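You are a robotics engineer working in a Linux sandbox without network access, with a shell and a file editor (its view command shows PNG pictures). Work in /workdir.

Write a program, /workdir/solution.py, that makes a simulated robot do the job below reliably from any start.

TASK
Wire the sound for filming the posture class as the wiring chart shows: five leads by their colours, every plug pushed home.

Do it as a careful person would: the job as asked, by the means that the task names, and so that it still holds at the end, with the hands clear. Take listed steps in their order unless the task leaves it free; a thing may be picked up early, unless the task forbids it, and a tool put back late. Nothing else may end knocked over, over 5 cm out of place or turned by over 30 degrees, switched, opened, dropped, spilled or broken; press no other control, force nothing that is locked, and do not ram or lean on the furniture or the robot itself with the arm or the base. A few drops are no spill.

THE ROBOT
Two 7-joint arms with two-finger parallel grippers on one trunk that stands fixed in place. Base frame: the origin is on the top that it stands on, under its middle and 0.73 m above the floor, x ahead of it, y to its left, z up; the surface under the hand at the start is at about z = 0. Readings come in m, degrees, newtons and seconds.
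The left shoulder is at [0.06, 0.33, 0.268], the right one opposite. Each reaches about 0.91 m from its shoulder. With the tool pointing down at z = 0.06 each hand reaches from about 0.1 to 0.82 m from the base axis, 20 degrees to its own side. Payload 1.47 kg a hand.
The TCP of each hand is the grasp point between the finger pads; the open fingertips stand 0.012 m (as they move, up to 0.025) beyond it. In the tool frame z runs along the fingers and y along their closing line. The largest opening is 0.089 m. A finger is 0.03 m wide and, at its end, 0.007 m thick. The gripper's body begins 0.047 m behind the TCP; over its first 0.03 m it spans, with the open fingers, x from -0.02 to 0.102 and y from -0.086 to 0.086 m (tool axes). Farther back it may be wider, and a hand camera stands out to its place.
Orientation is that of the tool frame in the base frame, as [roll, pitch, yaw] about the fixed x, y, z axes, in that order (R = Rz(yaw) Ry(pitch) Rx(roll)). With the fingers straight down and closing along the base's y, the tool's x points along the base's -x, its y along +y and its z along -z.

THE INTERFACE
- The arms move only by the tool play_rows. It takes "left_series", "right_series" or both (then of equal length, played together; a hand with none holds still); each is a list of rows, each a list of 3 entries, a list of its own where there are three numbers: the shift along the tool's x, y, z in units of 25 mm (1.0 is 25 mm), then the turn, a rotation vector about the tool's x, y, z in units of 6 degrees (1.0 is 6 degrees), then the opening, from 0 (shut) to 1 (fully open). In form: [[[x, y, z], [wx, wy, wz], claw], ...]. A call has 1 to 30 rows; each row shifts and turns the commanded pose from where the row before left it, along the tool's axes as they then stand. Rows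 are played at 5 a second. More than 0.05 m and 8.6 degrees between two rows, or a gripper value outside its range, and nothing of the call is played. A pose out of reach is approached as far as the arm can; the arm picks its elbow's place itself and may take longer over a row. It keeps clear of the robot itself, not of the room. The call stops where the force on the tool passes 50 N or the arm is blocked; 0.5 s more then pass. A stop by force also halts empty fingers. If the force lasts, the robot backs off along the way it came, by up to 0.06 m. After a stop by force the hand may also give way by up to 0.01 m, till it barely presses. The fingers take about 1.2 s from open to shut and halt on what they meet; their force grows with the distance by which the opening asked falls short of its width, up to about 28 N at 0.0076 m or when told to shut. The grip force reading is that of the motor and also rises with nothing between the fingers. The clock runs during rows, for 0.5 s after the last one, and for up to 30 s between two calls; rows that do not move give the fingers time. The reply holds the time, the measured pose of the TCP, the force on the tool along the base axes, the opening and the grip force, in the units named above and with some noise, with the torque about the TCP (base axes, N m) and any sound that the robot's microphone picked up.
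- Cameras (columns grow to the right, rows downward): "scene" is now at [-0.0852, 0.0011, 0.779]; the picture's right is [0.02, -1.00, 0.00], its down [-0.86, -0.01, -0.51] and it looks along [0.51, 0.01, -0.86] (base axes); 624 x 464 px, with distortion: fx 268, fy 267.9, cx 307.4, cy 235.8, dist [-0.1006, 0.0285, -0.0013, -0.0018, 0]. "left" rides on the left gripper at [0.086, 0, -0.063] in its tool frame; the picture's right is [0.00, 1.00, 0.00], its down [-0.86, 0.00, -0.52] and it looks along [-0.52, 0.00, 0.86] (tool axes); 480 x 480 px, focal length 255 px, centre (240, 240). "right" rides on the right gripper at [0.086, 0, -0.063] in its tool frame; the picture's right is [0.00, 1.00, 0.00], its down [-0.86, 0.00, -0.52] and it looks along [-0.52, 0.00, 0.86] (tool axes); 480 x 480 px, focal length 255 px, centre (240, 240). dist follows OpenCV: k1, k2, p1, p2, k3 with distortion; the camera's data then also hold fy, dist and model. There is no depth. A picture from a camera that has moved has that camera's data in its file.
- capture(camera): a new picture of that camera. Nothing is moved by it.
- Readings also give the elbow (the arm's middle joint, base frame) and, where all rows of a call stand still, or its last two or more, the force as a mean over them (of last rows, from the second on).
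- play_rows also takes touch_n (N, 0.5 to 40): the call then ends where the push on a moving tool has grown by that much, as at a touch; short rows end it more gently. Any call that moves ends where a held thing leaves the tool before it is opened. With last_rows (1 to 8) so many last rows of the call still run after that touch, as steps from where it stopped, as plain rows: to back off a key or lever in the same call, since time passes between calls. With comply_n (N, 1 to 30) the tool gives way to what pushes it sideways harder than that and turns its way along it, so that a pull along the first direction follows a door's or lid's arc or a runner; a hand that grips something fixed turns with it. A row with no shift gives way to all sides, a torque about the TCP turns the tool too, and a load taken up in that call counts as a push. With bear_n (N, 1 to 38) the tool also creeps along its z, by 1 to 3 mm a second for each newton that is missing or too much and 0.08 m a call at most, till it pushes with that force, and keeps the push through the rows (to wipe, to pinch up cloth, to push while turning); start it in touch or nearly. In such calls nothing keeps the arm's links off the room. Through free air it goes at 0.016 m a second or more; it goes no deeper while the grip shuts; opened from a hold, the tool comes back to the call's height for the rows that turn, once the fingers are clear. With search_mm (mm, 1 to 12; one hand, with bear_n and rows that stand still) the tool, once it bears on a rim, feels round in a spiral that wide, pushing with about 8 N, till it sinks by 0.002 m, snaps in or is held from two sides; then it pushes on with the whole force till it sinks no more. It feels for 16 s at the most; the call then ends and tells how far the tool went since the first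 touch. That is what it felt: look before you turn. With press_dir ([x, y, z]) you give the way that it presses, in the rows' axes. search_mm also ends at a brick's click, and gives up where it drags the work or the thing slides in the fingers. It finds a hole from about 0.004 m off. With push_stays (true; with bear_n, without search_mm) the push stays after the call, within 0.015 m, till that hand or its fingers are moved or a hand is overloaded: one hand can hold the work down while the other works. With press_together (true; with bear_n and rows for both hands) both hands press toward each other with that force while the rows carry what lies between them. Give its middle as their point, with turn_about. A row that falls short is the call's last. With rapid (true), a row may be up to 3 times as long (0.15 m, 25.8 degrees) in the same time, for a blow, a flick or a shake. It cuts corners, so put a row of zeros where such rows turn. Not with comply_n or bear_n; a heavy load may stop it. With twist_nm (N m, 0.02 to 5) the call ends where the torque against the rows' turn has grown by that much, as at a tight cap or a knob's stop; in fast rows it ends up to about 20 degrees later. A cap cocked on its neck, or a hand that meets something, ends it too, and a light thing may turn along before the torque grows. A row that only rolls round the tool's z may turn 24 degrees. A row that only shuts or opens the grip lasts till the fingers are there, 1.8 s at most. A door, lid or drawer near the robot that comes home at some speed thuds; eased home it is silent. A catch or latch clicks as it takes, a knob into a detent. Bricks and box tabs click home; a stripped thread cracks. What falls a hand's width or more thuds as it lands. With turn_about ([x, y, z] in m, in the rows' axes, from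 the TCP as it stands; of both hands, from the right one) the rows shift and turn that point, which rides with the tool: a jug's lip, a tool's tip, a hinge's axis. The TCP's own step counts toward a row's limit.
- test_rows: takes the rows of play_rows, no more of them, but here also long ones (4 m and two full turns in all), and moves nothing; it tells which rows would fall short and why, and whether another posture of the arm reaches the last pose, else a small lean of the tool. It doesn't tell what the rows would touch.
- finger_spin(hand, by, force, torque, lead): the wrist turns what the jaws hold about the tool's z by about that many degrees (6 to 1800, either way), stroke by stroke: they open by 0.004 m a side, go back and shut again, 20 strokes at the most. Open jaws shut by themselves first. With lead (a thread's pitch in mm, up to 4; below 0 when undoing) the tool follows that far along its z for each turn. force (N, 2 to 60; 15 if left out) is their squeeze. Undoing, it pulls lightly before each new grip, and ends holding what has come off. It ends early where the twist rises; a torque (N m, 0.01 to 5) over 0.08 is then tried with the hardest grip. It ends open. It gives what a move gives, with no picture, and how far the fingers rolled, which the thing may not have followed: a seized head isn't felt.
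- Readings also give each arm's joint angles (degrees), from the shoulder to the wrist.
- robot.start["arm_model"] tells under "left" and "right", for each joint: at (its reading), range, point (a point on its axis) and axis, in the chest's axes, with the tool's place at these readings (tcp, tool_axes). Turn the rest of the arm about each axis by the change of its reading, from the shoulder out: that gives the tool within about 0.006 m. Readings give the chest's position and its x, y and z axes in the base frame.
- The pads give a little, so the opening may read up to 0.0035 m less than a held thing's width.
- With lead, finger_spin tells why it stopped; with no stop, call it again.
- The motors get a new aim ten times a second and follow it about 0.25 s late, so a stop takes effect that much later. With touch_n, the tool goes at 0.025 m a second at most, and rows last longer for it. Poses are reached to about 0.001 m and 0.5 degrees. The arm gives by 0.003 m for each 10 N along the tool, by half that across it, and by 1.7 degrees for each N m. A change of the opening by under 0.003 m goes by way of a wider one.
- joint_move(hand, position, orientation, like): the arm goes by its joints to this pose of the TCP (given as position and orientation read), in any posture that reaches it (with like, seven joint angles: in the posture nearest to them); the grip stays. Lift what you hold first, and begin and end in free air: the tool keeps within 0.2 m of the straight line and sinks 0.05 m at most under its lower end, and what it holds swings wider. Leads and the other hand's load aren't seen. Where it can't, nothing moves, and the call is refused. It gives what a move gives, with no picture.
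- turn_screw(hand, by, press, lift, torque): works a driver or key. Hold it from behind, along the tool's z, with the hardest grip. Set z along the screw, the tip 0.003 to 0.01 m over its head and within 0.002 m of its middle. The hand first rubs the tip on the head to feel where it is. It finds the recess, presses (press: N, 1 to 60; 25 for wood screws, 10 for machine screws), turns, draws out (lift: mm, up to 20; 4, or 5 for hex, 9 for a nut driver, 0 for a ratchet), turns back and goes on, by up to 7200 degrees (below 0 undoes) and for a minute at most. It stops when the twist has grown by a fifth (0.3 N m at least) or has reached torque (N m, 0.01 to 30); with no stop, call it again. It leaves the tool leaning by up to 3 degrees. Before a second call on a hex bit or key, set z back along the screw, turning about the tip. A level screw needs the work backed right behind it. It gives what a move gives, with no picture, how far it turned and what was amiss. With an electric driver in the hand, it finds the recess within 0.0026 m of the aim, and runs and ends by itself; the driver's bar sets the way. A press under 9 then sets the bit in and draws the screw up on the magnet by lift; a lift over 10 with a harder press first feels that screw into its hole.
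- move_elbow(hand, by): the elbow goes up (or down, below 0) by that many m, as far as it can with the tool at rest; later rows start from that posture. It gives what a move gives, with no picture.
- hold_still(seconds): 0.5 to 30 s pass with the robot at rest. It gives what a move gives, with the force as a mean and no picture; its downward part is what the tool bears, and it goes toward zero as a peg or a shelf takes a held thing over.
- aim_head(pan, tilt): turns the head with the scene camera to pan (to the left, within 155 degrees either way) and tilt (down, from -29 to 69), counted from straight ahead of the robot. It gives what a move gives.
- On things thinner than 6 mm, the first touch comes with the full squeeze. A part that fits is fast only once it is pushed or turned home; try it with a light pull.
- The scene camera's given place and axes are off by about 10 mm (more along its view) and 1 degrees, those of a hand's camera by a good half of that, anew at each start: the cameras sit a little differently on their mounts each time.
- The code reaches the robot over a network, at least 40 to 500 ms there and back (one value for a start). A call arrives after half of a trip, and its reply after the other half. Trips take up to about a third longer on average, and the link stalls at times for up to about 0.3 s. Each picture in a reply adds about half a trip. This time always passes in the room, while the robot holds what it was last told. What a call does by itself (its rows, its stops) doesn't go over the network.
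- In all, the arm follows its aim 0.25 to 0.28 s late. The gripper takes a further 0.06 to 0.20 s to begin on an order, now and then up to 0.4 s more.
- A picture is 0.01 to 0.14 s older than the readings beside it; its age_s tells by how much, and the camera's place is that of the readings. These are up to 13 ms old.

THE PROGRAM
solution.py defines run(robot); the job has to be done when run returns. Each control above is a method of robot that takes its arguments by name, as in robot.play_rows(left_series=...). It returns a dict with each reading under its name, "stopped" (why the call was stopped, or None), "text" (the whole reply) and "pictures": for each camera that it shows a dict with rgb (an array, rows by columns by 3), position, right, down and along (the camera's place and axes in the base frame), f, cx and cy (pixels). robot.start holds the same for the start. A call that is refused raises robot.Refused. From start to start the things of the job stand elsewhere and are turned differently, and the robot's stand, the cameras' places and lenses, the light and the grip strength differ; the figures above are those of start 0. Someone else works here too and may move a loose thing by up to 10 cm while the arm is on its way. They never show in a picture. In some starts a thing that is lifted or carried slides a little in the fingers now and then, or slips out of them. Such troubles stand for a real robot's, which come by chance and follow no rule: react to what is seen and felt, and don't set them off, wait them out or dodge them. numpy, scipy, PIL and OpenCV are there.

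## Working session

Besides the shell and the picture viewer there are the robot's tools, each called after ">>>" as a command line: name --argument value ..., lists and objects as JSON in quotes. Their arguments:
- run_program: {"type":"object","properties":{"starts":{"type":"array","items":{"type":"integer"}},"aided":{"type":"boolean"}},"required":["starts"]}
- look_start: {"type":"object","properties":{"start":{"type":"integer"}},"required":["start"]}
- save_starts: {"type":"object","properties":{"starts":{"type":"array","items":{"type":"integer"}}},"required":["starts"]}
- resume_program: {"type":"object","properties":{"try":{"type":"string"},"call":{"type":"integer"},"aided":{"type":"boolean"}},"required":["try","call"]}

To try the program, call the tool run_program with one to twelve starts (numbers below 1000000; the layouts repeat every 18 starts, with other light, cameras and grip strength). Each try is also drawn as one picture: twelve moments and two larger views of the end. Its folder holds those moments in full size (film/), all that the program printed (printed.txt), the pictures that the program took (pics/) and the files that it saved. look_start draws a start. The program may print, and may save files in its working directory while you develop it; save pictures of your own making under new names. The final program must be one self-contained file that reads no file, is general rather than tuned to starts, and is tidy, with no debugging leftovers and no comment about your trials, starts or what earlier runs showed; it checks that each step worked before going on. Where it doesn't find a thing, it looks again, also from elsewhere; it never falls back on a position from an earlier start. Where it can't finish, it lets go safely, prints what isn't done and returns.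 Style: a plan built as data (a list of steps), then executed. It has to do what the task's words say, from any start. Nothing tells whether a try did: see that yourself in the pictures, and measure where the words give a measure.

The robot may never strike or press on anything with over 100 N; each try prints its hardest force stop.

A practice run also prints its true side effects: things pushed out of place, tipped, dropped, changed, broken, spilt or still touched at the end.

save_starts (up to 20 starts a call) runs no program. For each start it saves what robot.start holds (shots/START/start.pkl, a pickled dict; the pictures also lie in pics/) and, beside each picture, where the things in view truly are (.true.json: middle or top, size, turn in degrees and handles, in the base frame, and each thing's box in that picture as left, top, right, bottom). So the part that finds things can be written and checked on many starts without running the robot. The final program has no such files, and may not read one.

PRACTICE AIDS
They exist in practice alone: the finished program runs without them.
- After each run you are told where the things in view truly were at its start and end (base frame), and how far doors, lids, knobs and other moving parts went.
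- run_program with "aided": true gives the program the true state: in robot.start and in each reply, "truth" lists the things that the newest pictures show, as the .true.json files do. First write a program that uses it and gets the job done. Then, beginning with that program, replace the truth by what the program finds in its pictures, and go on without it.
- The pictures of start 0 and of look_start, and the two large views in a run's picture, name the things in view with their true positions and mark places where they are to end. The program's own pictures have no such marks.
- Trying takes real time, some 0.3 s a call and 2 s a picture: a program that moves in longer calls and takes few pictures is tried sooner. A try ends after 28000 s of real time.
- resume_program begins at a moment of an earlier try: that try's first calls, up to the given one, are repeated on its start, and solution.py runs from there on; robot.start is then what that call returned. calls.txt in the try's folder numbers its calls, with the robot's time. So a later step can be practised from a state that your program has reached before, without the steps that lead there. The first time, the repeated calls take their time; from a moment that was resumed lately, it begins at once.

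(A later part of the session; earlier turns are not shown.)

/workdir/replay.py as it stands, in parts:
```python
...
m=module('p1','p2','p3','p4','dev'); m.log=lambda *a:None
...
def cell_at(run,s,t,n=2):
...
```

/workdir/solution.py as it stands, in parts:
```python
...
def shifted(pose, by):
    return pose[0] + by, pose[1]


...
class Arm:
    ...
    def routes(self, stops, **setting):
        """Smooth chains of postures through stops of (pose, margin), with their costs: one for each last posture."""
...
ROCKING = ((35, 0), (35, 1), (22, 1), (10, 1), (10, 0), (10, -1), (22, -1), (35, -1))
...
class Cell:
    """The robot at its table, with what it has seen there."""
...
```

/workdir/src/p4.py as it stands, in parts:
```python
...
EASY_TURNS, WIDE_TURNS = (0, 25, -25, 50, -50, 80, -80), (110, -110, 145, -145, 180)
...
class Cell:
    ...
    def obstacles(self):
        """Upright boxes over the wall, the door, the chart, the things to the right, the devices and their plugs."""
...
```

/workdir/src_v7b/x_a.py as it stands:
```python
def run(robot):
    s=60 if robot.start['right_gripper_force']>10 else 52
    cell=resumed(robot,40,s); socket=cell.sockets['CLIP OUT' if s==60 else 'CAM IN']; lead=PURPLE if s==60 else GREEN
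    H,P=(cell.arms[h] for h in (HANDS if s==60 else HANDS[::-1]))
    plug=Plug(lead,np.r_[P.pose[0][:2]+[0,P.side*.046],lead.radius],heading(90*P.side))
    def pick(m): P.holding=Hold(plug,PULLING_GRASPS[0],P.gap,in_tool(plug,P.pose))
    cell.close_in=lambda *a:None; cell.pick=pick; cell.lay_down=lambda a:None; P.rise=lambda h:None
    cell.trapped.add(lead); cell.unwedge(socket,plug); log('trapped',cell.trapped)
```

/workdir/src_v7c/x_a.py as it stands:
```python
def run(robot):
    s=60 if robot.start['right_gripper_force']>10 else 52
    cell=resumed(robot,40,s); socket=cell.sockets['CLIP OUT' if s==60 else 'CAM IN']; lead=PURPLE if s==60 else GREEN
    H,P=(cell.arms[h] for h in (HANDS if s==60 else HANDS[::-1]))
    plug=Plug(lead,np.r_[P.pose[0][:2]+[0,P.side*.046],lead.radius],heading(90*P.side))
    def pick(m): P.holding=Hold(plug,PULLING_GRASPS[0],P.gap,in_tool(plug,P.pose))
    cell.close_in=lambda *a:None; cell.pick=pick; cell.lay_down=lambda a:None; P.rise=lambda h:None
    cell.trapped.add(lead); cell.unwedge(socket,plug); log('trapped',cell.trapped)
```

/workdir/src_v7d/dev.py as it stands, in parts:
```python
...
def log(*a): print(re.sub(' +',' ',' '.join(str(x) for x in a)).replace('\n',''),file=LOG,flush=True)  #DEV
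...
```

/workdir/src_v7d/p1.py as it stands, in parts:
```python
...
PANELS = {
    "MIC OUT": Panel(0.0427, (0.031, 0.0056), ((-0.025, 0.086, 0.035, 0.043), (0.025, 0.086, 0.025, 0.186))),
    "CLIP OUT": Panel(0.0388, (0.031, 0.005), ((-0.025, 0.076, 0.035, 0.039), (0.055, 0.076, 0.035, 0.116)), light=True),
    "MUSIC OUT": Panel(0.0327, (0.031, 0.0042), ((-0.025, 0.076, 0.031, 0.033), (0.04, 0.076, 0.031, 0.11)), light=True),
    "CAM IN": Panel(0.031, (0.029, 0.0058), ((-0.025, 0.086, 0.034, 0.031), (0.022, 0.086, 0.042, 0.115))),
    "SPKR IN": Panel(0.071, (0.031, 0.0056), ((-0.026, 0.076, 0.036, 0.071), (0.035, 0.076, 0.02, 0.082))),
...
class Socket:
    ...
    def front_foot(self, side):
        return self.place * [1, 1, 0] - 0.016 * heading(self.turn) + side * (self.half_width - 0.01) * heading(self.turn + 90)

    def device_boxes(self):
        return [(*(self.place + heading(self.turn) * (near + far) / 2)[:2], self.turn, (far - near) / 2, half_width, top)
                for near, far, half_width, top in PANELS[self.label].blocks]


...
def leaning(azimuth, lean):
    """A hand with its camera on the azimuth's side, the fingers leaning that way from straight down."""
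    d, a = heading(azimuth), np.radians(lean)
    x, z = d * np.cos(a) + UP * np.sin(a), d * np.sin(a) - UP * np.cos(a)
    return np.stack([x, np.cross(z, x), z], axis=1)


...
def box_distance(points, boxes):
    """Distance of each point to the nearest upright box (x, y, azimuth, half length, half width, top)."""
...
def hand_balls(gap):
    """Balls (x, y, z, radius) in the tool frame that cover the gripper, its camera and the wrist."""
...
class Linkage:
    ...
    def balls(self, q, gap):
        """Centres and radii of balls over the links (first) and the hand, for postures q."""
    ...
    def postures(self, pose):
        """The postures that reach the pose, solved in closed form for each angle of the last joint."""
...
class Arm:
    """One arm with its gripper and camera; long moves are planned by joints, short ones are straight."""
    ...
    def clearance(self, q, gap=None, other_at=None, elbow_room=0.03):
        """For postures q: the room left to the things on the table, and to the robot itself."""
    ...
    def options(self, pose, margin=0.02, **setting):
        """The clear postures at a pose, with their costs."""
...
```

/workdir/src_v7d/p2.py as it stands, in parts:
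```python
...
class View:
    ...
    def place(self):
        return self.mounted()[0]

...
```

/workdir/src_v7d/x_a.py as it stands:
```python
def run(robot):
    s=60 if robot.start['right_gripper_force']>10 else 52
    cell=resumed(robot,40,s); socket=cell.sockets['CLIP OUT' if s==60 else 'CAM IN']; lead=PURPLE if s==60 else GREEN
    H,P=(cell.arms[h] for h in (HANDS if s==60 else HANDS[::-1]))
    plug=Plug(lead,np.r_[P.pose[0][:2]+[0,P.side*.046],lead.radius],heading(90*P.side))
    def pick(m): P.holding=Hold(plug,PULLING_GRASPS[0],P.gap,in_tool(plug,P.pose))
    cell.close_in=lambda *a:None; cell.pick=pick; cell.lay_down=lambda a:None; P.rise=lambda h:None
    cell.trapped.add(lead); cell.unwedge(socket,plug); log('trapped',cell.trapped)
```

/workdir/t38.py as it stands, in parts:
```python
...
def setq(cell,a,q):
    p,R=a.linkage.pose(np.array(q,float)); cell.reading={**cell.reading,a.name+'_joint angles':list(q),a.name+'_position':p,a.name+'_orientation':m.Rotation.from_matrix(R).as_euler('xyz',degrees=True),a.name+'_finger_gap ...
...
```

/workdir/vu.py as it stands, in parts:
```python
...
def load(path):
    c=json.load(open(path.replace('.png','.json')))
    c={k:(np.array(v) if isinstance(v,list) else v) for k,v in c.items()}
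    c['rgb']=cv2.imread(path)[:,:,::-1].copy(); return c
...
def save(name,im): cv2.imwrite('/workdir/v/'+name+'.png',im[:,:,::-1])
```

```bash
cd /workdir && for r in 044 045; do echo == $r; cut -c1-230 runs/$r*/log.txt | head -50; done; cat src/x_b.py
```

```text
== 044
canting -3 0.06 0 0
canting -3 0.075 0 0
canting -3 0.075 10 0
canting -10 0.06 0 9.9
canting -10 0.075 0 11.2
canting -10 0.075 10 0
canting -16 0.06 0 11.2
canting -16 0.075 0 0
canting -16 0.075 10 0
MOVED video camera t 146.8 total [-62. 1. 1.] 1.0
canted [-2. 0. -1.] 0.0 [ 87. -42. -81. 165. -80. 42. -109.] F=[0.3, -2.0, -3.7] gap=0.0702 
MOVED video camera t 148.7 total [-56. -10. 12.] 1.0
canted [2. 0. 2.] 0.0 [ 74. -55. -90. 167. -75. 35. -130.] F=[-0.5, -0.5, -8.8] gap=0.0702 
MOVED video camera t 150.8 total [-57. -25. 12.] 1.0
canted [-1. 0. 0.] 1.0 [ 64. -70. -104. 166. -66. 35. -154.] F=[0.5, 0.1, -8.0] gap=0.0702 
MOVED video camera t 152.5 total [-53. -38. 5.] 0.0
canted [ 1. -1. -0.] 0.0 [ 57. -87. -115. 159. -55. 47. -172.] F=[-0.3, 1.0, -7.8] gap=0.0702 
pulled 4 [0.313 0.096 0.043] F=[0.5, -5.4, 0.3] gap=0.0069 F=[-0.4, 4.6, -8.9] gap=0.0702 [([0.379, -0.259, 0.065], 57)]
pulled 8 [0.312 0.098 0.042] F=[0.9, -7.7, 0.5] gap=0.0069 F=[-0.6, 6.5, -8.9] gap=0.0702 [([0.378, -0.258, 0.065], 57)]
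MOVED video camera t 164.4 total [-57. -30. 5.] 1.0
pulled 12 [0.313 0.102 0.044] F=[0.4, -13.1, 1.5] gap=0.0069 F=[-2.1, 11.3, -11.1] gap=0.0702 [([0.377, -0.255, 0.064], 57)]
pulled 16 [0.313 0.107 0.043] F=[1.0, -16.9, 2.3] gap=0.0069 F=[1.0, 17.1, -11.1] gap=0.0702 [([0.377, -0.253, 0.065], 57)]
pulled 20 [0.312 0.11 0.044] F=[0.5, -20.7, 2.4] gap=0.0069 F=[-1.4, 19.0, -10.3] gap=0.0702 [([0.376, -0.25, 0.065], 57)]
pulled 24 [0.312 0.116 0.044] F=[0.9, -21.9, 2.2] gap=0.0069 F=[-0.7, 22.0, -9.2] gap=0.0702 [([0.375, -0.248, 0.065], 58)]
MOVED video camera t 172.9 total [-60. -21. 6.] 1.0
pulled 28 [0.311 0.12 0.045] F=[0.5, -26.1, 1.9] gap=0.0069 F=[-2.3, 25.7, -10.9] gap=0.0702 [([0.374, -0.246, 0.065], 58)]
pulled 32 [0.311 0.123 0.044] F=[1.3, -29.1, 2.8] gap=0.0069 F=[-1.1, 29.3, -11.6] gap=0.0702 [([0.374, -0.244, 0.065], 58)]
pulled 36 [0.312 0.127 0.043] F=[2.0, -29.9, 3.2] gap=0.0077 F=[-2.0, 29.5, -12.0] gap=0.0702 [([0.373, -0.243, 0.065], 58)]
pulled 40 [0.31 0.131 0.044] F=[1.6, -35.1, 3.8] gap=0.0077 F=[-1.4, 34.6, -11.7] gap=0.0702 [([0.372, -0.241, 0.066], 58)]
pulled 44 [0.31 0.135 0.044] F=[1.6, -38.3, 4.5] gap=0.0077 F=[-2.6, 37.8, -10.9] gap=0.0702 [([0.371, -0.239, 0.066], 58)]
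MOVED video camera t 186.0 total [-56. -32. 12.] 1.0
MOVED video camera t 189.9 total [-59. -15. 16.] 1.0
MOVED video camera t 191.7 total [-58. 0. 9.] 0.0
MOVED video camera t 195.6 total [-3. 4. 10.] 2.0
MOVED video camera t 198.6 total [-2. 4. 0.] 1.0
put back [-2. 4. 4.] F=[-12.1, 27.8, 6.9] gap=0.0702 
MOVED video camera t 207.4 total [-5. 30. 0.] -3.0
trapped {Lead(colour='green', hue=124, saturation=0.34, length=0.45, radius=0.006, pin=0.014, pin_radius=0.0018)}
== 045
canting -3 0.06 0 0
canting -3 0.075 0 0
canting -3 0.075 10 0
canting -10 0.06 0 9.9
canting -10 0.075 0 11.2
canting -10 0.075 10 0
canting -16 0.06 0 11.2
canting -16 0.075 0 0
canting -16 0.075 10 0
MOVED video camera t 147.0 total [-58. 1. 2.] 0.0
canted [-0. 0. -0.] 0.0 [ 87. -41. -81. 165. -79. 41. -109.] F=[1.0, -0.9, -3.9] gap=0.0701 
MOVED video camera t 148.8 total [-56. -10. 9.] 0.0
canted [-0. 1. -1.] 1.0 [ 74. -55. -91. 167. -76. 35. -129.] F=[-0.4, -0.7, -8.3] gap=0.0701 
MOVED video camera t 150.6 total [-55. -24. 13.] 1.0
canted [-0. -0. 1.] 0.0 [ 64. -70. -104. 166. -65. 36. -154.] F=[-0.1, 0.5, -8.8] gap=0.0701 
MOVED video camera t 152.4 total [-52. -36. 6.] 0.0
canted [0. 0. 1.] 0.0 [ 57. -87. -115. 159. -55. 47. -171.] F=[0.3, 0.9, -7.7] gap=0.0701 
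taut -22 0 [0.206 0.07 0.043] F=[0.7, -1.2, -0.3] gap=0.0069 the force on t F=[-0.2, 0.5, -8.2] gap=0.0701 the force on t [([0.185, 0.098, 0.025], 34.0, 91), ([0.334, -0.289, 0.007], 163.0, 95), ([0.381, -0.258, 0.063], -87.0, 57)
MOVED video camera t 168.2 total [-56. -27. 4.] 0.0
16 [0.201 0.081 0.044] F=[4.4, -9.4, 0.7] gap=0.0069 F=[-4.6, 9.3, -9.5] gap=0.0701 [([0.181, 0.109, 0.025], 31.0, 91), ([0.332, -0.283, 0.007], 166.0, 95), ([0.378, -0.252, 0.063], -86.0, 57)]
20 [0.201 0.087 0.046] F=[5.3, -13.6, 1.7] gap=0.0069 F=[-6.1, 13.7, -9.7] gap=0.0701 [([0.181, 0.115, 0.027], 30.0, 90), ([0.331, -0.28, 0.007], 168.0, 95), ([0.376, -0.249, 0.063], -86.0, 57)]
24 [0.198 0.09 0.044] F=[8.2, -17.9, 1.5] gap=0.0069 F=[-7.1, 18.0, -9.4] gap=0.0701 [([0.177, 0.119, 0.026], 31.0, 91), ([0.33, -0.277, 0.007], 129.0, 93), ([0.375, -0.246, 0.063], -85.0, 57)]
MOVED video camera t 175.1 total [-60. -19. 4.] 1.0
28 [0.196 0.094 0.044] F=[9.1, -21.0, 2.2] gap=0.0069 F=[-10.3, 21.2, -10.9] gap=0.0701 [([0.176, 0.123, 0.026], 30.0, 91), ([0.33, -0.275, 0.007], 159.0, 93), ([0.374, -0.244, 0.063], -85.0, 57)]
32 [0.196 0.098 0.045] F=[10.3, -24.0, 1.8] gap=0.0069 F=[-10.5, 24.8, -10.6] gap=0.0701 [([0.176, 0.127, 0.026], 27.0, 90), ([0.329, -0.273, 0.007], 162.0, 92), ([0.372, -0.241, 0.063], -85.0, 57)]
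36 [0.192 0.102 0.046] F=[12.7, -28.5, 3.2] gap=0.0069 F=[-12.2, 28.0, -12.3] gap=0.0701 [([0.173, 0.13, 0.027], 14.0, 88), ([0.327, -0.27, 0.006], 167.0, 92), ([0.371, -0.238, 0.064], -85.0, 58)]
MOVED video camera t 181.5 total [-64. -12. 5.] 1.0
40 [0.191 0.106 0.044] F=[13.3, -29.9, 3.6] gap=0.0073 F=[-13.0, 29.8, -11.7] gap=0.0701 [([0.172, 0.132, 0.024], 3.0, 85), ([0.327, -0.27, 0.006], 169.0, 91), ([0.37, -0.237, 0.064], -85.0, 58)]
44 [0.19 0.109 0.043] F=[14.0, -31.5, 4.2] gap=0.0073 F=[-14.0, 31.8, -12.3] gap=0.0701 [([0.171, 0.135, 0.023], 4.0, 85), ([0.326, -0.268, 0.006], 176.0, 91), ([0.369, -0.236, 0.064], -85.0, 58)]
48 [0.188 0.113 0.045] F=[16.0, -35.0, 3.8] gap=0.0073 F=[-16.2, 35.8, -12.4] gap=0.0701 [([0.169, 0.139, 0.025], 1.0, 85), ([0.325, -0.265, 0.006], -177.0, 91), ([0.368, -0.233, 0.064], -84.0, 58)]
52 [0.187 0.117 0.046] F=[15.9, -37.6, 4.1] gap=0.0073 F=[-16.3, 38.5, -10.6] gap=0.0701 [([0.169, 0.142, 0.025], 1.0, 85), ([0.324, -0.263, 0.006], -171.0, 90), ([0.367, -0.231, 0.065], -84.0, 58)]
MOVED video camera t 190.0 total [-68. -4. 5.] 2.0
56 [0.187 0.121 0.045] F=[18.1, -40.7, 5.3] gap=0.0073 F=[-18.7, 41.1, -12.0] gap=0.0701 [([0.169, 0.146, 0.025], 2.0, 85), ([0.322, -0.261, 0.006], -172.0, 90), ([0.366, -0.229, 0.064], -84.0, 58)]
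MOVED video camera t 195.0 total [-53. -33. 4.] -1.0
MOVED video camera t 196.8 total [-61. -15. 8.] 13.0
taut 8 12 [0.315 0.108 0.036] F=[-0.3, -2.5, 0.5] gap=0.0073 the force on t F=[0.3, 1.7, -8.8] gap=0.0701 the force on t [([0.304, 0.138, 0.017], -1.0, 88), ([0.336, -0.277, 0.006], -158.0, 90), ([0.372, -0.239, 0.067], -73.0, 57)
16 [0.318 0.117 0.039] F=[-0.8, -13.0, 1.4] gap=0.0073 F=[0.4, 12.6, -10.7] gap=0.0701 [([0.307, 0.148, 0.021], -4.0, 87), ([0.335, -0.271, 0.006], -155.0, 89), ([0.37, -0.233, 0.068], -73.0, 57)]
MOVED video camera t 210.5 total [-65. -4. 8.] 13.0
20 [0.318 0.123 0.037] F=[-0.3, -19.6, 2.7] gap=0.0073 F=[0.6, 20.2, -11.5] gap=0.0701 [([0.307, 0.154, 0.018], -3.0, 88), ([0.334, -0.267, 0.006], -158.0, 90), ([0.369, -0.229, 0.067], -73.0, 57)]
24 [0.318 0.128 0.037] F=[0.0, -28.3, 4.0] gap=0.0073 F=[0.9, 23.9, -11.4] gap=0.0701 [([0.308, 0.159, 0.018], -3.0, 88), ([0.333, -0.265, 0.006], -160.0, 90), ([0.368, -0.228, 0.068], -73.0, 57)]
28 [0.319 0.132 0.036] F=[-0.9, -31.9, 4.2] gap=0.0073 F=[1.3, 30.0, -12.7] gap=0.0701 [([0.308, 0.163, 0.018], 0.0, 88), ([0.332, -0.261, 0.006], -160.0, 90), ([0.366, -0.226, 0.068], -73.0, 58)]
32 [0.32 0.139 0.037] F=[-1.5, -35.4, 5.6] gap=0.0073 F=[0.6, 34.4, -13.2] gap=0.0704 [([0.309, 0.169, 0.018], -2.0, 88), ([0.33, -0.256, 0.006], -162.0, 90), ([0.363, -0.225, 0.068], -73.0, 58)]
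MOVED video camera t 219.6 total [-73. 3. 9.] 10.0
36 [0.32 0.145 0.036] F=[-1.1, -31.4, 4.6] gap=0.0073 F=[0.8, 33.9, -6.5] gap=0.0712 [([0.309, 0.176, 0.017], 1.0, 88), ([0.328, -0.251, 0.006], -165.0, 90), ([0.361, -0.222, 0.068], -76.0, 57)]
40 [0.322 0.146 0.037] F=[-1.3, -35.0, 4.9] gap=0.0073 F=[1.4, 34.3, -7.1] gap=0.0712 [([0.311, 0.177, 0.019], -1.0, 88), ([0.328, -0.251, 0.006], -172.0, 91), ([0.361, -0.222, 0.068], -77.0, 57)]
44 [0.321 0.148 0.036] F=[-0.8, -42.0, 6.0] gap=0.0073 F=[0.9, 37.1, -9.9] gap=0.0712 [([0.311, 0.179, 0.017], -3.0, 88), ([0.328, -0.251, 0.007], 180.0, 93), ([0.361, -0.222, 0.068], -77.0, 57)]
MOVED video camera t 228.7 total [-66. -13. 9.] 10.0
MOVED video camera t 230.7 total [-51. -28. 5.] 0.0
taut 0 0 [0.331 0.106 0.043] F=[-0.5, -3.6, -1.3] gap=0.0073 the force on t F=[-1.0, 3.4, -3.4] gap=0.0712 the force on t [([0.324, 0.136, 0.023], -14.0, 86), ([0.338, -0.287, 0.007], 141.0, 93), ([0.382, -0.254, 0.064], -86.0, 53
16 [0.334 0.116 0.044] F=[0.1, -14.5, 2.6] gap=0.0073 F=[-0.1, 14.6, -6.4] gap=0.0712 [([0.326, 0.147, 0.024], -15.0, 86), ([0.337, -0.281, 0.007], 149.0, 94), ([0.381, -0.248, 0.064], -86.0, 53)]
def pull_free(self,P,foot):
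    H=P.other; far,R=P.pose; R=axis_rotation(heading(90),np.radians(15))@R; hold=H.pose; socket=self.sockets['CAM IN']
    def show(x): log(x,P.pose[0].round(3),brief(P),brief(H),[t[1:] for t in things(self,'green plug','video')])
    for slant,yaw in ((-22,0),(8,12),(0,0)):
        turn=axis_rotation(UP,np.radians(yaw)); H.slide((hold[0]+[-yaw*.001,yaw*.001,0],turn@hold[1]),step=.004,touch_n=15)
        away=heading(90-slant); Rs=axis_rotation(UP,np.radians(-slant))@R; base=np.r_[foot[:2],far[2]]
        P.slide((base+away*.27,Rs),step=.01,touch_n=4); P.slide((base+away*.42,Rs),step=.005,touch_n=4); show('taut %d %d'%(slant,yaw))
        taut=P.pose; d=.012
        while d<.1:
            d+=.004; st=P.slide(shifted(taut,away*d),step=.002,rest=2); f=norm(P.reading('force')); show(round(d*1000))
            if st or f>42 or f<5 and d>.05 or H.gap<.05: break
        H.look(); P.slide((base+away*.27,Rs),step=.008)
        if f<5: return True
    return False
Cell.pull_free=pull_free; Cell.put_back=lambda *a:None
```

```bash
cd /workdir && ls runs/033*/pics runs/045*/pics runs/044*/pics runs/032_start34/pics | head -80; python3 - <<'E'
import json,glob
for f in sorted(glob.glob('shots/16/pics/*.true.json')):
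    T=json.load(open(f)); T=T if isinstance(T,list) else T.get('things',T)
    for t in T:
        if 'plug' not in t['name'] and 'lead' not in t['name']: print(f[-22:],{k:v for k,v in t.items() if k not in('box',)})
E
```

```text
runs/032_start34/pics:
000_left.json
000_left.png
000_right.json
000_right.png
000_scene.json
000_scene.png
003_left.json
003_left.png
007_left.json
007_left.png
015_left.json
015_left.png
018_left.json
018_left.png
021_left.json
021_left.png
031_right.json
031_right.png
035_right.json
035_right.png
040_right.json
040_right.png
043_right.json
043_right.png
046_right.json
046_right.png
051_right.json
051_right.png
055_left.json
055_left.png
066_left.json
066_left.png
070_left.json
070_left.png
090_right.json
090_right.png
095_right.json
095_right.png
099_right.json
099_right.png
104_right.json
104_right.png
109_right.json
109_right.png
131_left.json
131_left.png
135_left.json
135_left.png
137_left.json
137_left.png
139_left.json
139_left.png
143_left.json
143_left.png
151_right.json
151_right.png
154_right.json
154_right.png
156_right.json
156_right.png
159_right.json
159_right.png
162_right.json
162_right.png
166_right.json
166_right.png
169_left.json
169_left.png
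171_right.json
171_right.png
173_left.json
173_left.png
180_left.json
180_left.png
182_left.json
182_left.png
200_right.json
200_right.png
204_right.json
ics/000_left.true.json {'name': 'music player', 'centre': [0.456, 0.102, 0.054], 'size': [0.062, 0.1, 0.109], 'yaw': -92.0, 'tilt': 0, 'foot_top_z': [0.0, 0.109]}
cs/000_right.true.json {'name': 'music player', 'centre': [0.456, 0.102, 0.054], 'size': [0.062, 0.1, 0.109], 'yaw': -92.0, 'tilt': 0, 'foot_top_z': [0.0, 0.109]}
cs/000_scene.true.json {'name': 'music player', 'centre': [0.456, 0.102, 0.054], 'size': [0.062, 0.1, 0.109], 'yaw': -92.0, 'tilt': 0, 'foot_top_z': [0.0, 0.109]}
```

View /workdir/runs/045_start52/film.png

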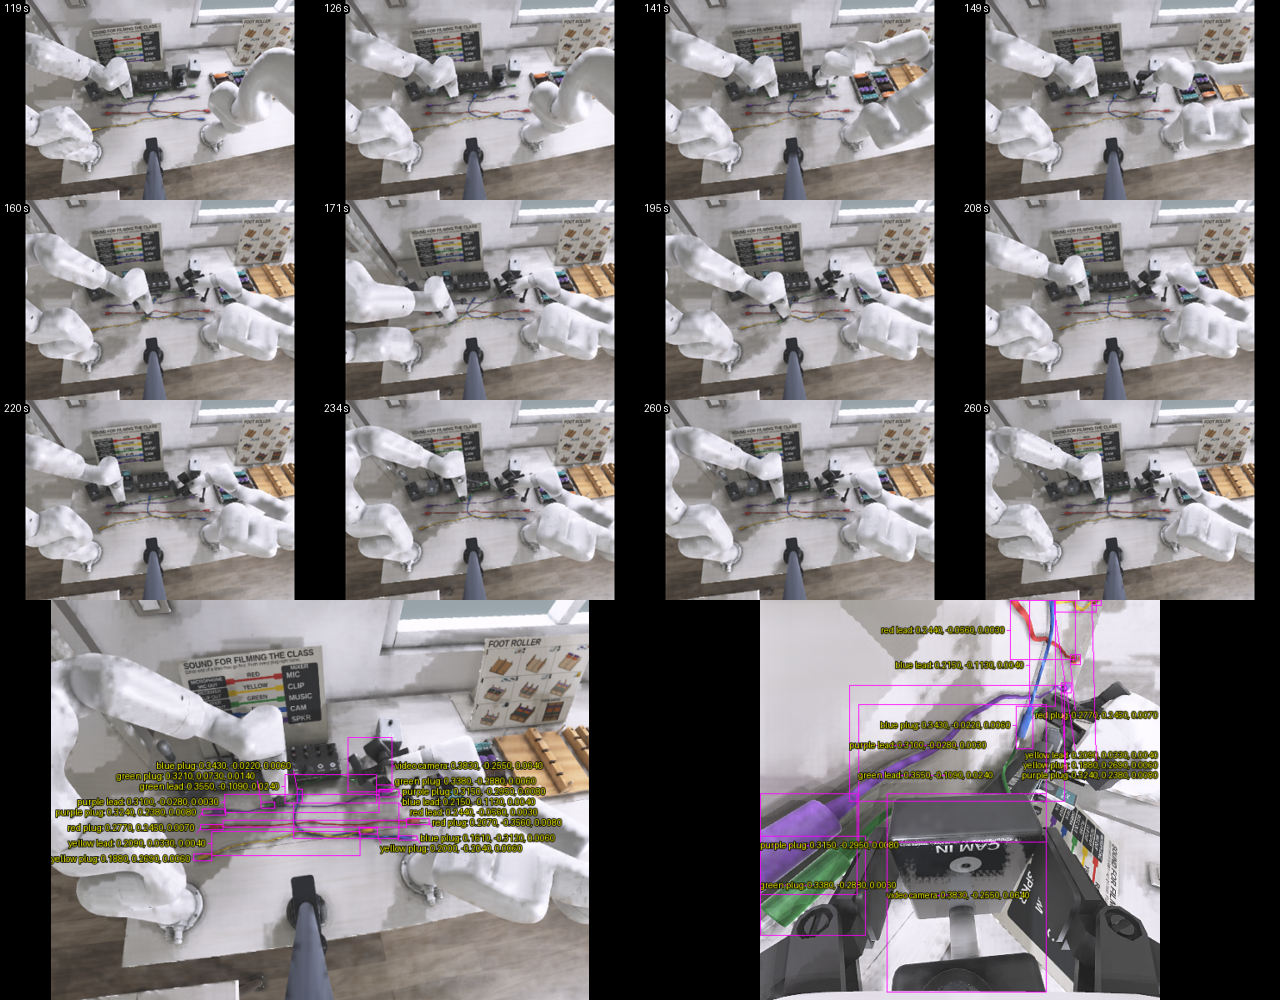

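```bash
cd /workdir && ls runs/033*/pics/*.png; python3 - <<'E'
import glob
from PIL import Image
F=sorted(glob.glob('runs/033_start34/pics/*.png'))
print(len(F))
ims=[Image.open(f).convert('RGB').resize((480,480)) for f in F[:6]]
W=Image.new('RGB',(480*3,480*((len(ims)+2)//3)))
for i,im in enumerate(ims): W.paste(im,(480*(i%3),480*(i//3)))
W.save('v/a.png')
E
```

```text
runs/033_start34/pics/101_left.png
runs/033_start34/pics/103_left.png
runs/033_start34/pics/108_left.png
runs/033_start34/pics/110_left.png
runs/033_start34/pics/118_left.png
runs/033_start34/pics/120_left.png
6
```

View /workdir/v/a.png

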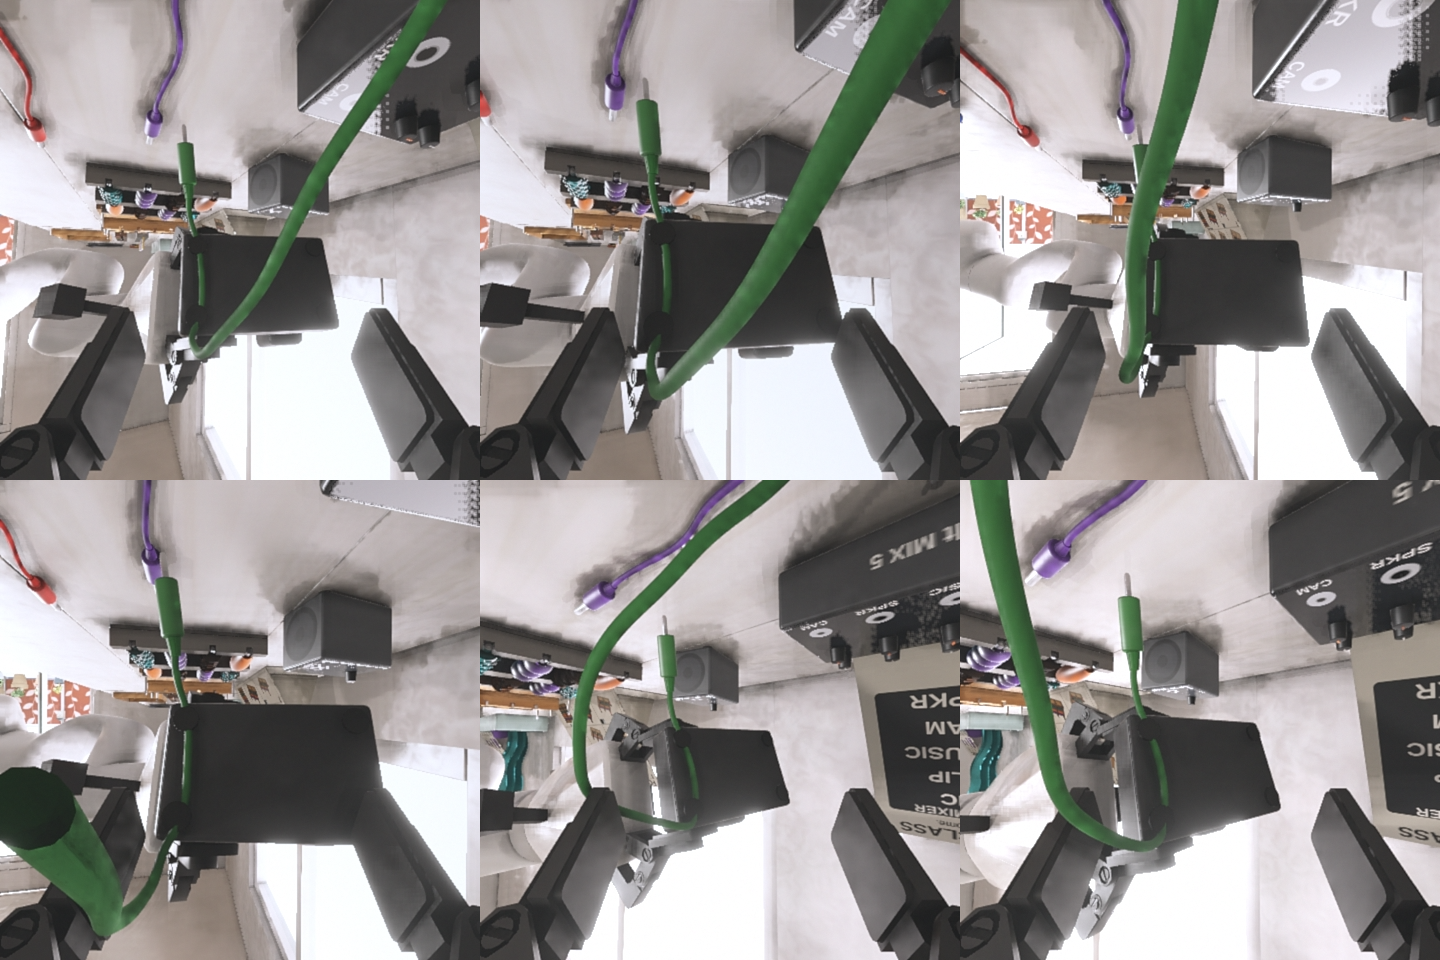

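```bash
cd /workdir && cat > t57.py <<'E'
from t38 import *
from functools import partial
from itertools import product
t0=[float(l.split()[-1]) for l in open(f'runs/023_start16/log.txt') if l.startswith('==')][0]
cell=cell_at(23,16,t0)
for a in cell.arms.values(): setq(cell,a,m.Arm.PARKED)
socket=cell.sockets['CAM IN']; arm=cell.arms['right']; gap=2*socket.half_width+.008
print({k:(x.place.round(3).tolist(),round(x.turn)) for k,x in cell.sockets.items()}, socket.front_foot(1))
others=[b for b in cell.obstacles() if b not in socket.device_boxes()]
UP,heading=m.UP,m.heading
outline = np.array([socket.place * [1, 1, 0] + along * heading(socket.turn) + across * heading(socket.turn + 90) + UP * z for near, far, half, top in m.PANELS[socket.label].blocks for along, across, z in product(np.linspace(near, far, 4), (-half, 0, half), np.linspace(0, top, 4))])
for lean,do,aside in product((-10,-16),(.06,.075,.09),(-.03,-.015,0,.02,.04)):
    grip = np.r_[(socket.place - 0.008 * heading(socket.turn))[:2], 0.031], m.leaning(socket.turn + 180, lean)
    pose=partial(m.canted,arm,socket,grip); balls=m.hand_balls(gap); out=np.array([-do,arm.side*aside,.006])
    points, radii = np.r_[(outline - grip[0]) @ grip[1], balls[:, :3]], np.r_[np.zeros(len(outline)), balls[:, 3]]
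    row=[]
    for yaw,cant in ((0,30),(0,56),(10,44),(10,68),(22,44),(22,68),(35,44),(35,68)):
        p,R=pose(out,yaw,cant); room=(m.box_distance(p+points@R.T,others)-radii).min(); floor=((p+balls[:,:3]@R.T)[:,2]-balls[:,3]).min()
        q=arm.linkage.postures((p,R)); th=arm.clearance(q,gap=gap,other_at=m.Arm.PARKED,elbow_room=0) if len(q) else None
        row.append('%d/%d/%d'%(room*1000,floor*1000,len(arm.options((p,R),-np.inf,gap=gap)[0])))
    print(lean,do,aside,' '.join(row))
E
timeout 550 python3 t57.py 2>&1 | tail -40 | cut -c1-500; sed -n 92,125p src/p1.py
```

```text
{'CLIP OUT': ([0.42, 0.202, 0.039], -12), 'CLIP': ([0.413, 0.017, 0.049], 0), 'MUSIC OUT': ([0.43, 0.103, 0.033], -2), 'SPKR': ([0.413, -0.097, 0.049], 0), 'CAM': ([0.413, -0.134, 0.049], 0), 'MIC OUT': ([0.403, 0.308, 0.043], 22), 'MIC': ([0.413, -0.021, 0.049], 0), 'MUSIC': ([0.413, -0.059, 0.049], 0), 'CAM IN': ([0.404, -0.227, 0.031], 5), 'SPKR IN': ([0.486, -0.337, 0.07], -12)} [ 0.3858 -0.2046  0.    ]
-10 0.06 -0.03 0/5/21 13/0/24 4/2/27 0/-6/34 0/2/58 0/-6/58 0/2/55 -1/-6/54
-10 0.06 -0.015 6/5/16 21/0/25 4/2/31 12/-6/31 0/2/59 0/-6/56 0/2/57 0/-6/54
-10 0.06 0 21/5/30 22/0/34 12/2/30 8/-6/31 4/2/31 7/-6/56 0/2/58 -1/-6/53
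-10 0.06 0.02 29/5/30 18/0/33 13/2/30 4/-6/56 12/2/58 2/-6/55 4/2/57 -15/-6/56
-10 0.06 0.04 24/5/32 14/0/32 12/2/58 0/-6/54 10/2/56 0/-6/53 13/2/60 -26/-6/57
-10 0.075 -0.03 0/5/20 13/0/18 4/2/18 0/-6/33 0/2/57 0/-6/59 0/2/54 0/-6/55
-10 0.075 -0.015 6/5/21 21/0/24 4/2/26 13/-6/31 0/2/57 0/-6/58 0/2/56 0/-6/55
-10 0.075 0 21/5/19 33/0/22 12/2/26 15/-6/31 4/2/58 7/-6/56 0/2/57 0/-6/56
-10 0.075 0.02 41/5/20 32/0/27 23/2/31 14/-6/57 12/2/57 7/-6/54 5/2/32 -3/-6/59
-10 0.075 0.04 39/5/28 20/0/59 20/2/60 1/-6/54 13/2/31 3/-6/57 16/2/31 -11/-6/31
-10 0.09 -0.03 0/5/8 13/0/15 4/2/19 0/-6/32 0/2/56 0/-6/56 0/2/55 0/-6/57
-10 0.09 -0.015 6/5/7 21/0/21 4/2/17 13/-6/32 0/2/58 0/-6/55 0/2/56 0/-6/56
-10 0.09 0 21/5/10 33/0/15 12/2/20 15/-6/31 6/2/56 7/-6/58 0/2/31 0/-6/60
-10 0.09 0.02 41/5/10 35/0/24 28/2/40 14/-6/56 14/2/60 14/-6/57 14/2/31 9/-6/31
-10 0.09 0.04 54/5/13 20/0/49 33/2/49 1/-6/59 23/2/59 10/-6/59 24/2/33 2/-6/32
-16 0.06 -0.03 0/4/6 13/0/22 4/1/18 0/-6/35 0/1/32 0/-6/32 0/1/58 0/-6/55
-16 0.06 -0.015 6/4/7 21/0/26 4/1/18 12/-6/34 0/1/31 0/-6/32 0/1/59 0/-6/54
-16 0.06 0 21/4/11 22/0/20 12/1/26 8/-6/35 4/1/30 7/-6/57 0/1/31 0/-6/55
-16 0.06 0.02 29/4/16 18/0/28 13/1/25 4/-6/32 12/1/60 2/-6/54 4/1/31 -2/-6/57
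-16 0.06 0.04 24/4/16 14/0/31 12/1/32 0/-6/31 10/1/59 0/-6/57 13/1/31 -5/-6/55
-16 0.075 -0.03 0/4/7 13/0/14 4/1/19 0/-6/35 0/1/28 0/-6/31 0/1/57 0/-6/56
-16 0.075 -0.015 6/4/7 21/0/17 4/1/21 13/-6/35 0/1/28 0/-6/59 0/1/58 0/-6/55
-16 0.075 0 21/4/7 33/0/22 12/1/22 13/-6/34 4/1/30 7/-6/58 0/1/60 0/-6/54
-16 0.075 0.02 41/4/6 32/0/20 23/1/23 12/-6/32 12/1/58 7/-6/56 5/1/59 7/-6/57
-16 0.075 0.04 39/4/9 20/0/23 20/1/24 0/-6/59 13/1/32 3/-6/57 16/1/32 9/-6/60
-16 0.09 -0.03 0/4/0 13/0/14 4/1/12 0/-6/36 0/1/21 0/-6/32 0/1/57 0/-6/59
-16 0.09 -0.015 6/4/0 21/0/20 4/1/12 13/-6/37 0/1/23 0/-6/31 0/1/56 0/-6/58
-16 0.09 0 21/4/0 33/0/15 12/1/18 13/-6/33 6/1/30 7/-6/59 0/1/59 0/-6/57
-16 0.09 0.02 41/4/0 35/0/15 28/1/35 12/-6/32 14/1/30 12/-6/55 14/1/32 11/-6/59
-16 0.09 0.04 54/4/1 20/0/21 33/1/40 0/-6/59 23/1/31 7/-6/58 24/1/32 12/-6/31
    proud: float = 0.0
    plug_places: list = field(default_factory=list)
    earlier_moves: list = field(default_factory=list)
    failed_approaches: list = field(default_factory=list)

    @property
    def on_mixer(self):
        return PANELS[self.label].blocks is MIXER_BLOCKS

    @property
    def half_width(self):
        return PANELS[self.label].blocks[0][2]

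    def front_foot(self, side):
        return self.place * [1, 1, 0] - 0.016 * heading(self.turn) + side * (self.half_width - 0.01) * heading(self.turn + 90)

    def device_boxes(self):
        return [(*(self.place + heading(self.turn) * (near + far) / 2)[:2], self.turn, (far - near) / 2, half_width, top)
                for near, far, half_width, top in PANELS[self.label].blocks]


@dataclass
class Plug:
    """The shoulder is the middle of the body's front face; the direction is that of the pin."""
    lead: Lead
    shoulder: np.ndarray
    direction: np.ndarray

    def at(self, along):
        return self.shoulder + np.multiply.outer(along, self.direction)

    def carried(self, before, after):
        """The plug, had it gone with a hand from one pose to another."""
        R = after[1] @ before[1].T
```

View /workdir/runs/050_start52/film.png

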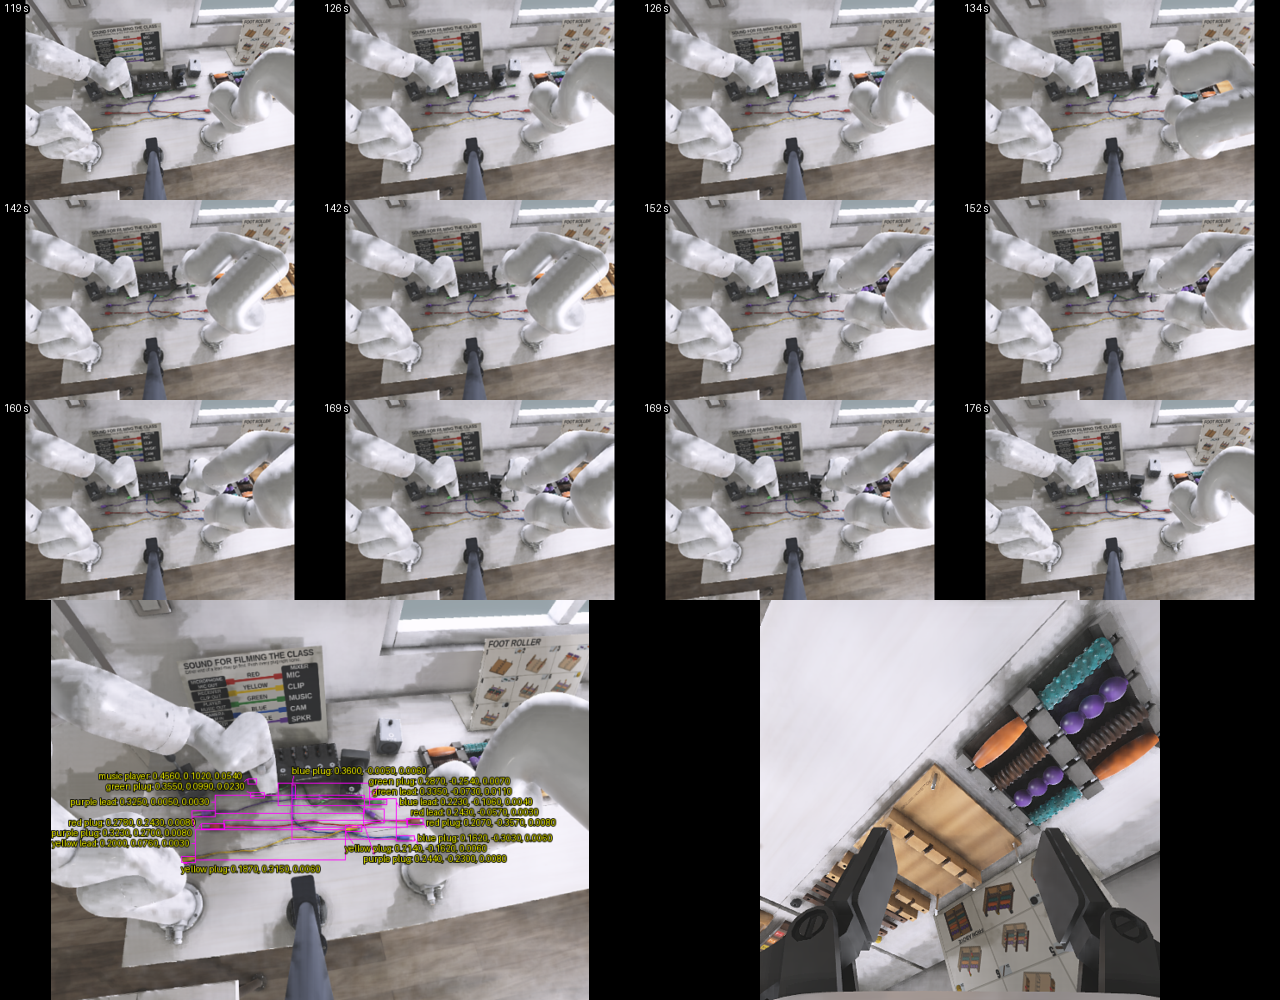

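```bash
cd /workdir
cat > src/x_c.py <<'E'
def plan_canting(self, arm, socket, gap):
    grip = np.r_[(socket.place - 0.007 * heading(socket.turn))[:2], 0.031], leaning(socket.turn + 180, -10)
    pose=partial(canted,arm,socket,grip); s=arm.side; lift=.007; out=np.array([-.078,s*.02,lift])
    way=[pose([-0.01,0,lift],0,0),pose([-0.06,0,lift],0,0),pose([-0.06,-s*.008,lift],0,30),pose([-0.06,-s*.02,lift],0,52),pose([-0.07,0,lift],0,52),pose(out,10,52)]
    rocking=[pose(out,yaw,52+12*more) for yaw,more in ROCKING]
    stops = [(shifted(grip, -grip[1][:, 2] * 0.1), 0.015), (grip, -0.004)] + [(stop, -np.inf) for stop in way + rocking[::-2]]
    chains,costs=arm.routes(stops, gap=gap, other_at=Arm.PARKED); log('routes',len(chains),costs.min())
    return chains[costs.argmin()][0],grip,way+rocking[-1:],rocking,socket.front_foot(-s)+out
Cell.plan_canting=plan_canting
E
cp solution.py /tmp/sol_v7d.py; python3 build.py src/res.py src/x_a.py src/x_c.py
cat > t58.py <<'E'
from t38 import *
t0=[float(l.split()[-1]) for l in open(f'runs/023_start16/log.txt') if l.startswith('==')][0]
cell=cell_at(23,16,t0)
for a in cell.arms.values(): setq(cell,a,m.Arm.PARKED)
m.log=print
exec(open('src/x_c.py').read(),m.__dict__)
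print(cell.plan_canting(cell.arms['right'],cell.sockets['CAM IN'],.076)[0].round())
E
python3 t58.py
```

```text
2034 linesTraceback (most recent call last):
  File "/workdir/t58.py", line 7, in <module>
    print(cell.plan_canting(cell.arms['right'],cell.sockets['CAM IN'],.076)[0].round())
          ~~~~~~~~~~~~~~~~~^^^^^^^^^^^^^^^^^^^^^^^^^^^^^^^^^^^^^^^^^^^^^^^^
  File "<string>", line 7, in plan_canting
    return umr_minimum(a, axis, None, out, keepdims, initial, where)
ValueError: zero-size array to reduction operation minimum which has no identity
```

```bash
cd /workdir && cat > t58.py <<'E'
from t38 import *
from functools import partial
from itertools import product
t0=[float(l.split()[-1]) for l in open(f'runs/023_start16/log.txt') if l.startswith('==')][0]
cell=cell_at(23,16,t0)
for a in cell.arms.values(): setq(cell,a,m.Arm.PARKED)
socket=cell.sockets['CAM IN']; arm=cell.arms['right']; gap=.076; heading=m.heading
for lean,z,do in product((-7,-10,-13),(.031,.033),(.06,.078)):
    grip = np.r_[(socket.place - 0.007 * heading(socket.turn))[:2], z], m.leaning(socket.turn + 180, lean)
    pose=partial(m.canted,arm,socket,grip); s=arm.side; lift=.007; out=np.array([-do,s*.02,lift])
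    way=[pose([-0.01,0,lift],0,0),pose([-0.06,0,lift],0,0),pose([-0.06,-s*.003,lift],0,18),pose([-0.06,-s*.01,lift],0,35),pose([-0.06,-s*.02,lift],0,52),pose([-0.06/2-do/2,0,lift],0,52),pose(out,10,52)]
    rocking=[pose(out,yaw,52+12*more) for yaw,more in m.ROCKING]
    stops = [(m.shifted(grip, -grip[1][:, 2] * 0.1), 0.015), (grip, -0.004)] + [(stop, -np.inf) for stop in way + rocking[3:]+rocking[:3]]
    n=[len(arm.routes(stops[:k], gap=gap, other_at=m.Arm.PARKED)[0]) for k in range(1,len(stops)+1)]
    print(lean,z,do,n)
    if n[-1]:
        ch,co=arm.routes(stops, gap=gap, other_at=m.Arm.PARKED); print(co.min()); print(ch[co.argmin()][[0,1,3,6,8,-1]].round())
E
timeout 570 python3 t58.py
```

```text
-7 0.031 0.06 [40, 28, 50, 36, 21, 9, 7, 3, 8, 16, 23, 29, 44, 55, 57, 57, 55]
5.892214124547124
[[-49. -50.  67. 153.  55.  58. 152.]
 [-68. -41.  96. 153.  72.  40. 143.]
 [-44. -34.  80. 164.  66.  33. 152.]
 [-29.   2.  19. 160.  70.  56. 107.]
 [-28.   8.  10. 152.  54.  62. 107.]
 [ -9.  23.  -9. 137.  49.  80. 101.]]
-7 0.031 0.078 [40, 28, 50, 36, 21, 9, 7, 6, 2, 0, 0, 0, 0, 0, 0, 0, 0]
-7 0.033 0.06 [40, 28, 48, 33, 21, 6, 5, 4, 3, 0, 0, 0, 0, 0, 0, 0, 0]
-7 0.033 0.078 [40, 28, 48, 33, 21, 6, 5, 4, 2, 0, 0, 0, 0, 0, 0, 0, 0]
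-10 0.031 0.06 [37, 44, 44, 19, 13, 5, 4, 2, 1, 0, 0, 0, 0, 0, 0, 0, 0]
-10 0.031 0.078 [37, 44, 44, 19, 13, 5, 4, 2, 1, 0, 0, 0, 0, 0, 0, 0, 0]
-10 0.033 0.06 [37, 51, 46, 21, 15, 5, 4, 2, 1, 0, 0, 0, 0, 0, 0, 0, 0]
-10 0.033 0.078 [37, 51, 46, 21, 15, 5, 4, 3, 1, 0, 0, 0, 0, 0, 0, 0, 0]
-13 0.031 0.06 [34, 17, 27, 9, 7, 9, 4, 2, 0, 0, 0, 0, 0, 0, 0, 0, 0]
-13 0.031 0.078 [34, 17, 27, 9, 7, 9, 4, 0, 0, 0, 0, 0, 0, 0, 0, 0, 0]
-13 0.033 0.06 [34, 24, 30, 10, 8, 9, 4, 2, 1, 0, 0, 0, 0, 0, 0, 0, 0]
-13 0.033 0.078 [34, 24, 30, 10, 8, 9, 4, 2, 1, 0, 0, 0, 0, 0, 0, 0, 0]
```

```bash
cd /workdir && cat > src/x_c.py <<'E'
def plan_canting(self, arm, socket, gap):
    grip = np.r_[(socket.place - 0.007 * heading(socket.turn))[:2], 0.031], leaning(socket.turn + 180, -7)
    pose=partial(canted,arm,socket,grip); s=arm.side; lift=.007; out=np.array([-.078,s*.02,lift])
    way=[pose([-0.01,0,lift],0,0),pose([-0.06,0,lift],0,0),pose([-0.06,-s*.003,lift],0,18),pose([-0.06,-s*.01,lift],0,35),pose([-0.06,-s*.02,lift],0,52),pose([-0.06,0,lift],0,52),pose([-0.06,s*.02,lift],10,52),pose(out,22,52)]
    rocking=[pose(out,yaw,52+12*more) for yaw,more in ROCKING]
    stops = [(shifted(grip, -grip[1][:, 2] * 0.1), 0.015), (grip, -0.004)] + [(stop, -np.inf) for stop in way + rocking[::-1]]
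    for k in range(len(stops),3,-1):
        chains,costs=arm.routes(stops[:k], gap=gap, other_at=Arm.PARKED); log('routes',k,len(stops),len(chains))
        if len(chains): break
    return chains[costs.argmin()][0],grip,way+rocking[-1:],rocking,socket.front_foot(-s)+out
Cell.plan_canting=plan_canting
E
python3 build.py src/res.py src/x_a.py src/x_c.py
cat > t58.py <<'E'
from t38 import *
t0=[float(l.split()[-1]) for l in open(f'runs/023_start16/log.txt') if l.startswith('==')][0]
cell=cell_at(23,16,t0)
for a in cell.arms.values(): setq(cell,a,m.Arm.PARKED)
m.log=print
exec(open('src/x_c.py').read(),m.__dict__)
print(cell.plan_canting(cell.arms['right'],cell.sockets['CAM IN'],.076)[0].round())
E
python3 t58.py
```

```text
2036 lines
routes 18 18 41
[-49. -50.  67. 153.  55.  58. 152.]
```

>>> resume_program --try "040_start52" --call 62 --aided true

```text
start 52: the program ran to its end; ended at 424 s after 136 calls; force stops 0; side effects: sd green lead a is still touched; sd green lead is still touched; picture: runs/052_start52/film.png
truly, at the start (base frame, m): red lead middle [0.243, -0.057, 0.003]; red plug middle [0.277, 0.243, 0.007], turned -5.0 degrees; red plug middle [0.206, -0.357, 0.007], turned 172.0 degrees; yellow lead middle [0.2, 0.076, 0.003]; yellow plug middle [0.186, 0.314, 0.006], turned 5.0 degrees; yellow plug middle [0.214, -0.162, 0.006], turned -165.0 degrees; green lead middle [0.377, -0.092, 0.003]; green plug middle [0.357, 0.131, 0.006], turned 6.0 degrees; green plug middle [0.396, -0.315, 0.007], turned -139.0 degrees; blue lead middle [0.223, -0.111, 0.004]; blue plug middle [0.35, -0.054, 0.006], turned 57.0 degrees; blue plug middle [0.161, -0.303, 0.006], turned -12.0 degrees; purple lead middle [0.32, -0.028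, 0.003]; purple plug middle [0.326, 0.239, 0.007], turned 178.0 degrees; purple plug middle [0.316, -0.295, 0.007], turned 0.0 degrees; video camera middle [0.435, -0.225, 0.059], turned -86.0 degrees
truly, at the end (base frame, m): red lead middle [0.243, -0.057, 0.003]; red plug middle [0.277, 0.243, 0.007], turned -5.0 degrees; red plug middle [0.207, -0.357, 0.008], turned 169.0 degrees; yellow lead middle [0.2, 0.076, 0.003]; yellow plug middle [0.186, 0.314, 0.006], turned 5.0 degrees; yellow plug middle [0.214, -0.162, 0.006], turned -168.0 degrees; green lead middle [0.443, 0.456, 0.01]; green plug middle [0.46, 0.677, 0.021], turned -20.0 degrees; green plug middle [0.403, 0.235, 0.006], turned -14.0 degrees; blue lead middle [0.216, -0.1, 0.004]; blue plug middle [0.331, 0.055, 0.01], turned 116.0 degrees; blue plug middle [0.161, -0.303, 0.006], turned -12.0 degrees; purple lead middle [0.316, -0.028, 0.003]; purple plug middle [0.324, 0.239, 0.008], turned 97.0 degrees; purple plug middle [0.303, -0.295, 0.008], turned 122.0 degrees; desk microphone middle [0.5, 0.432, 0.093], turned -175.0 degrees
```

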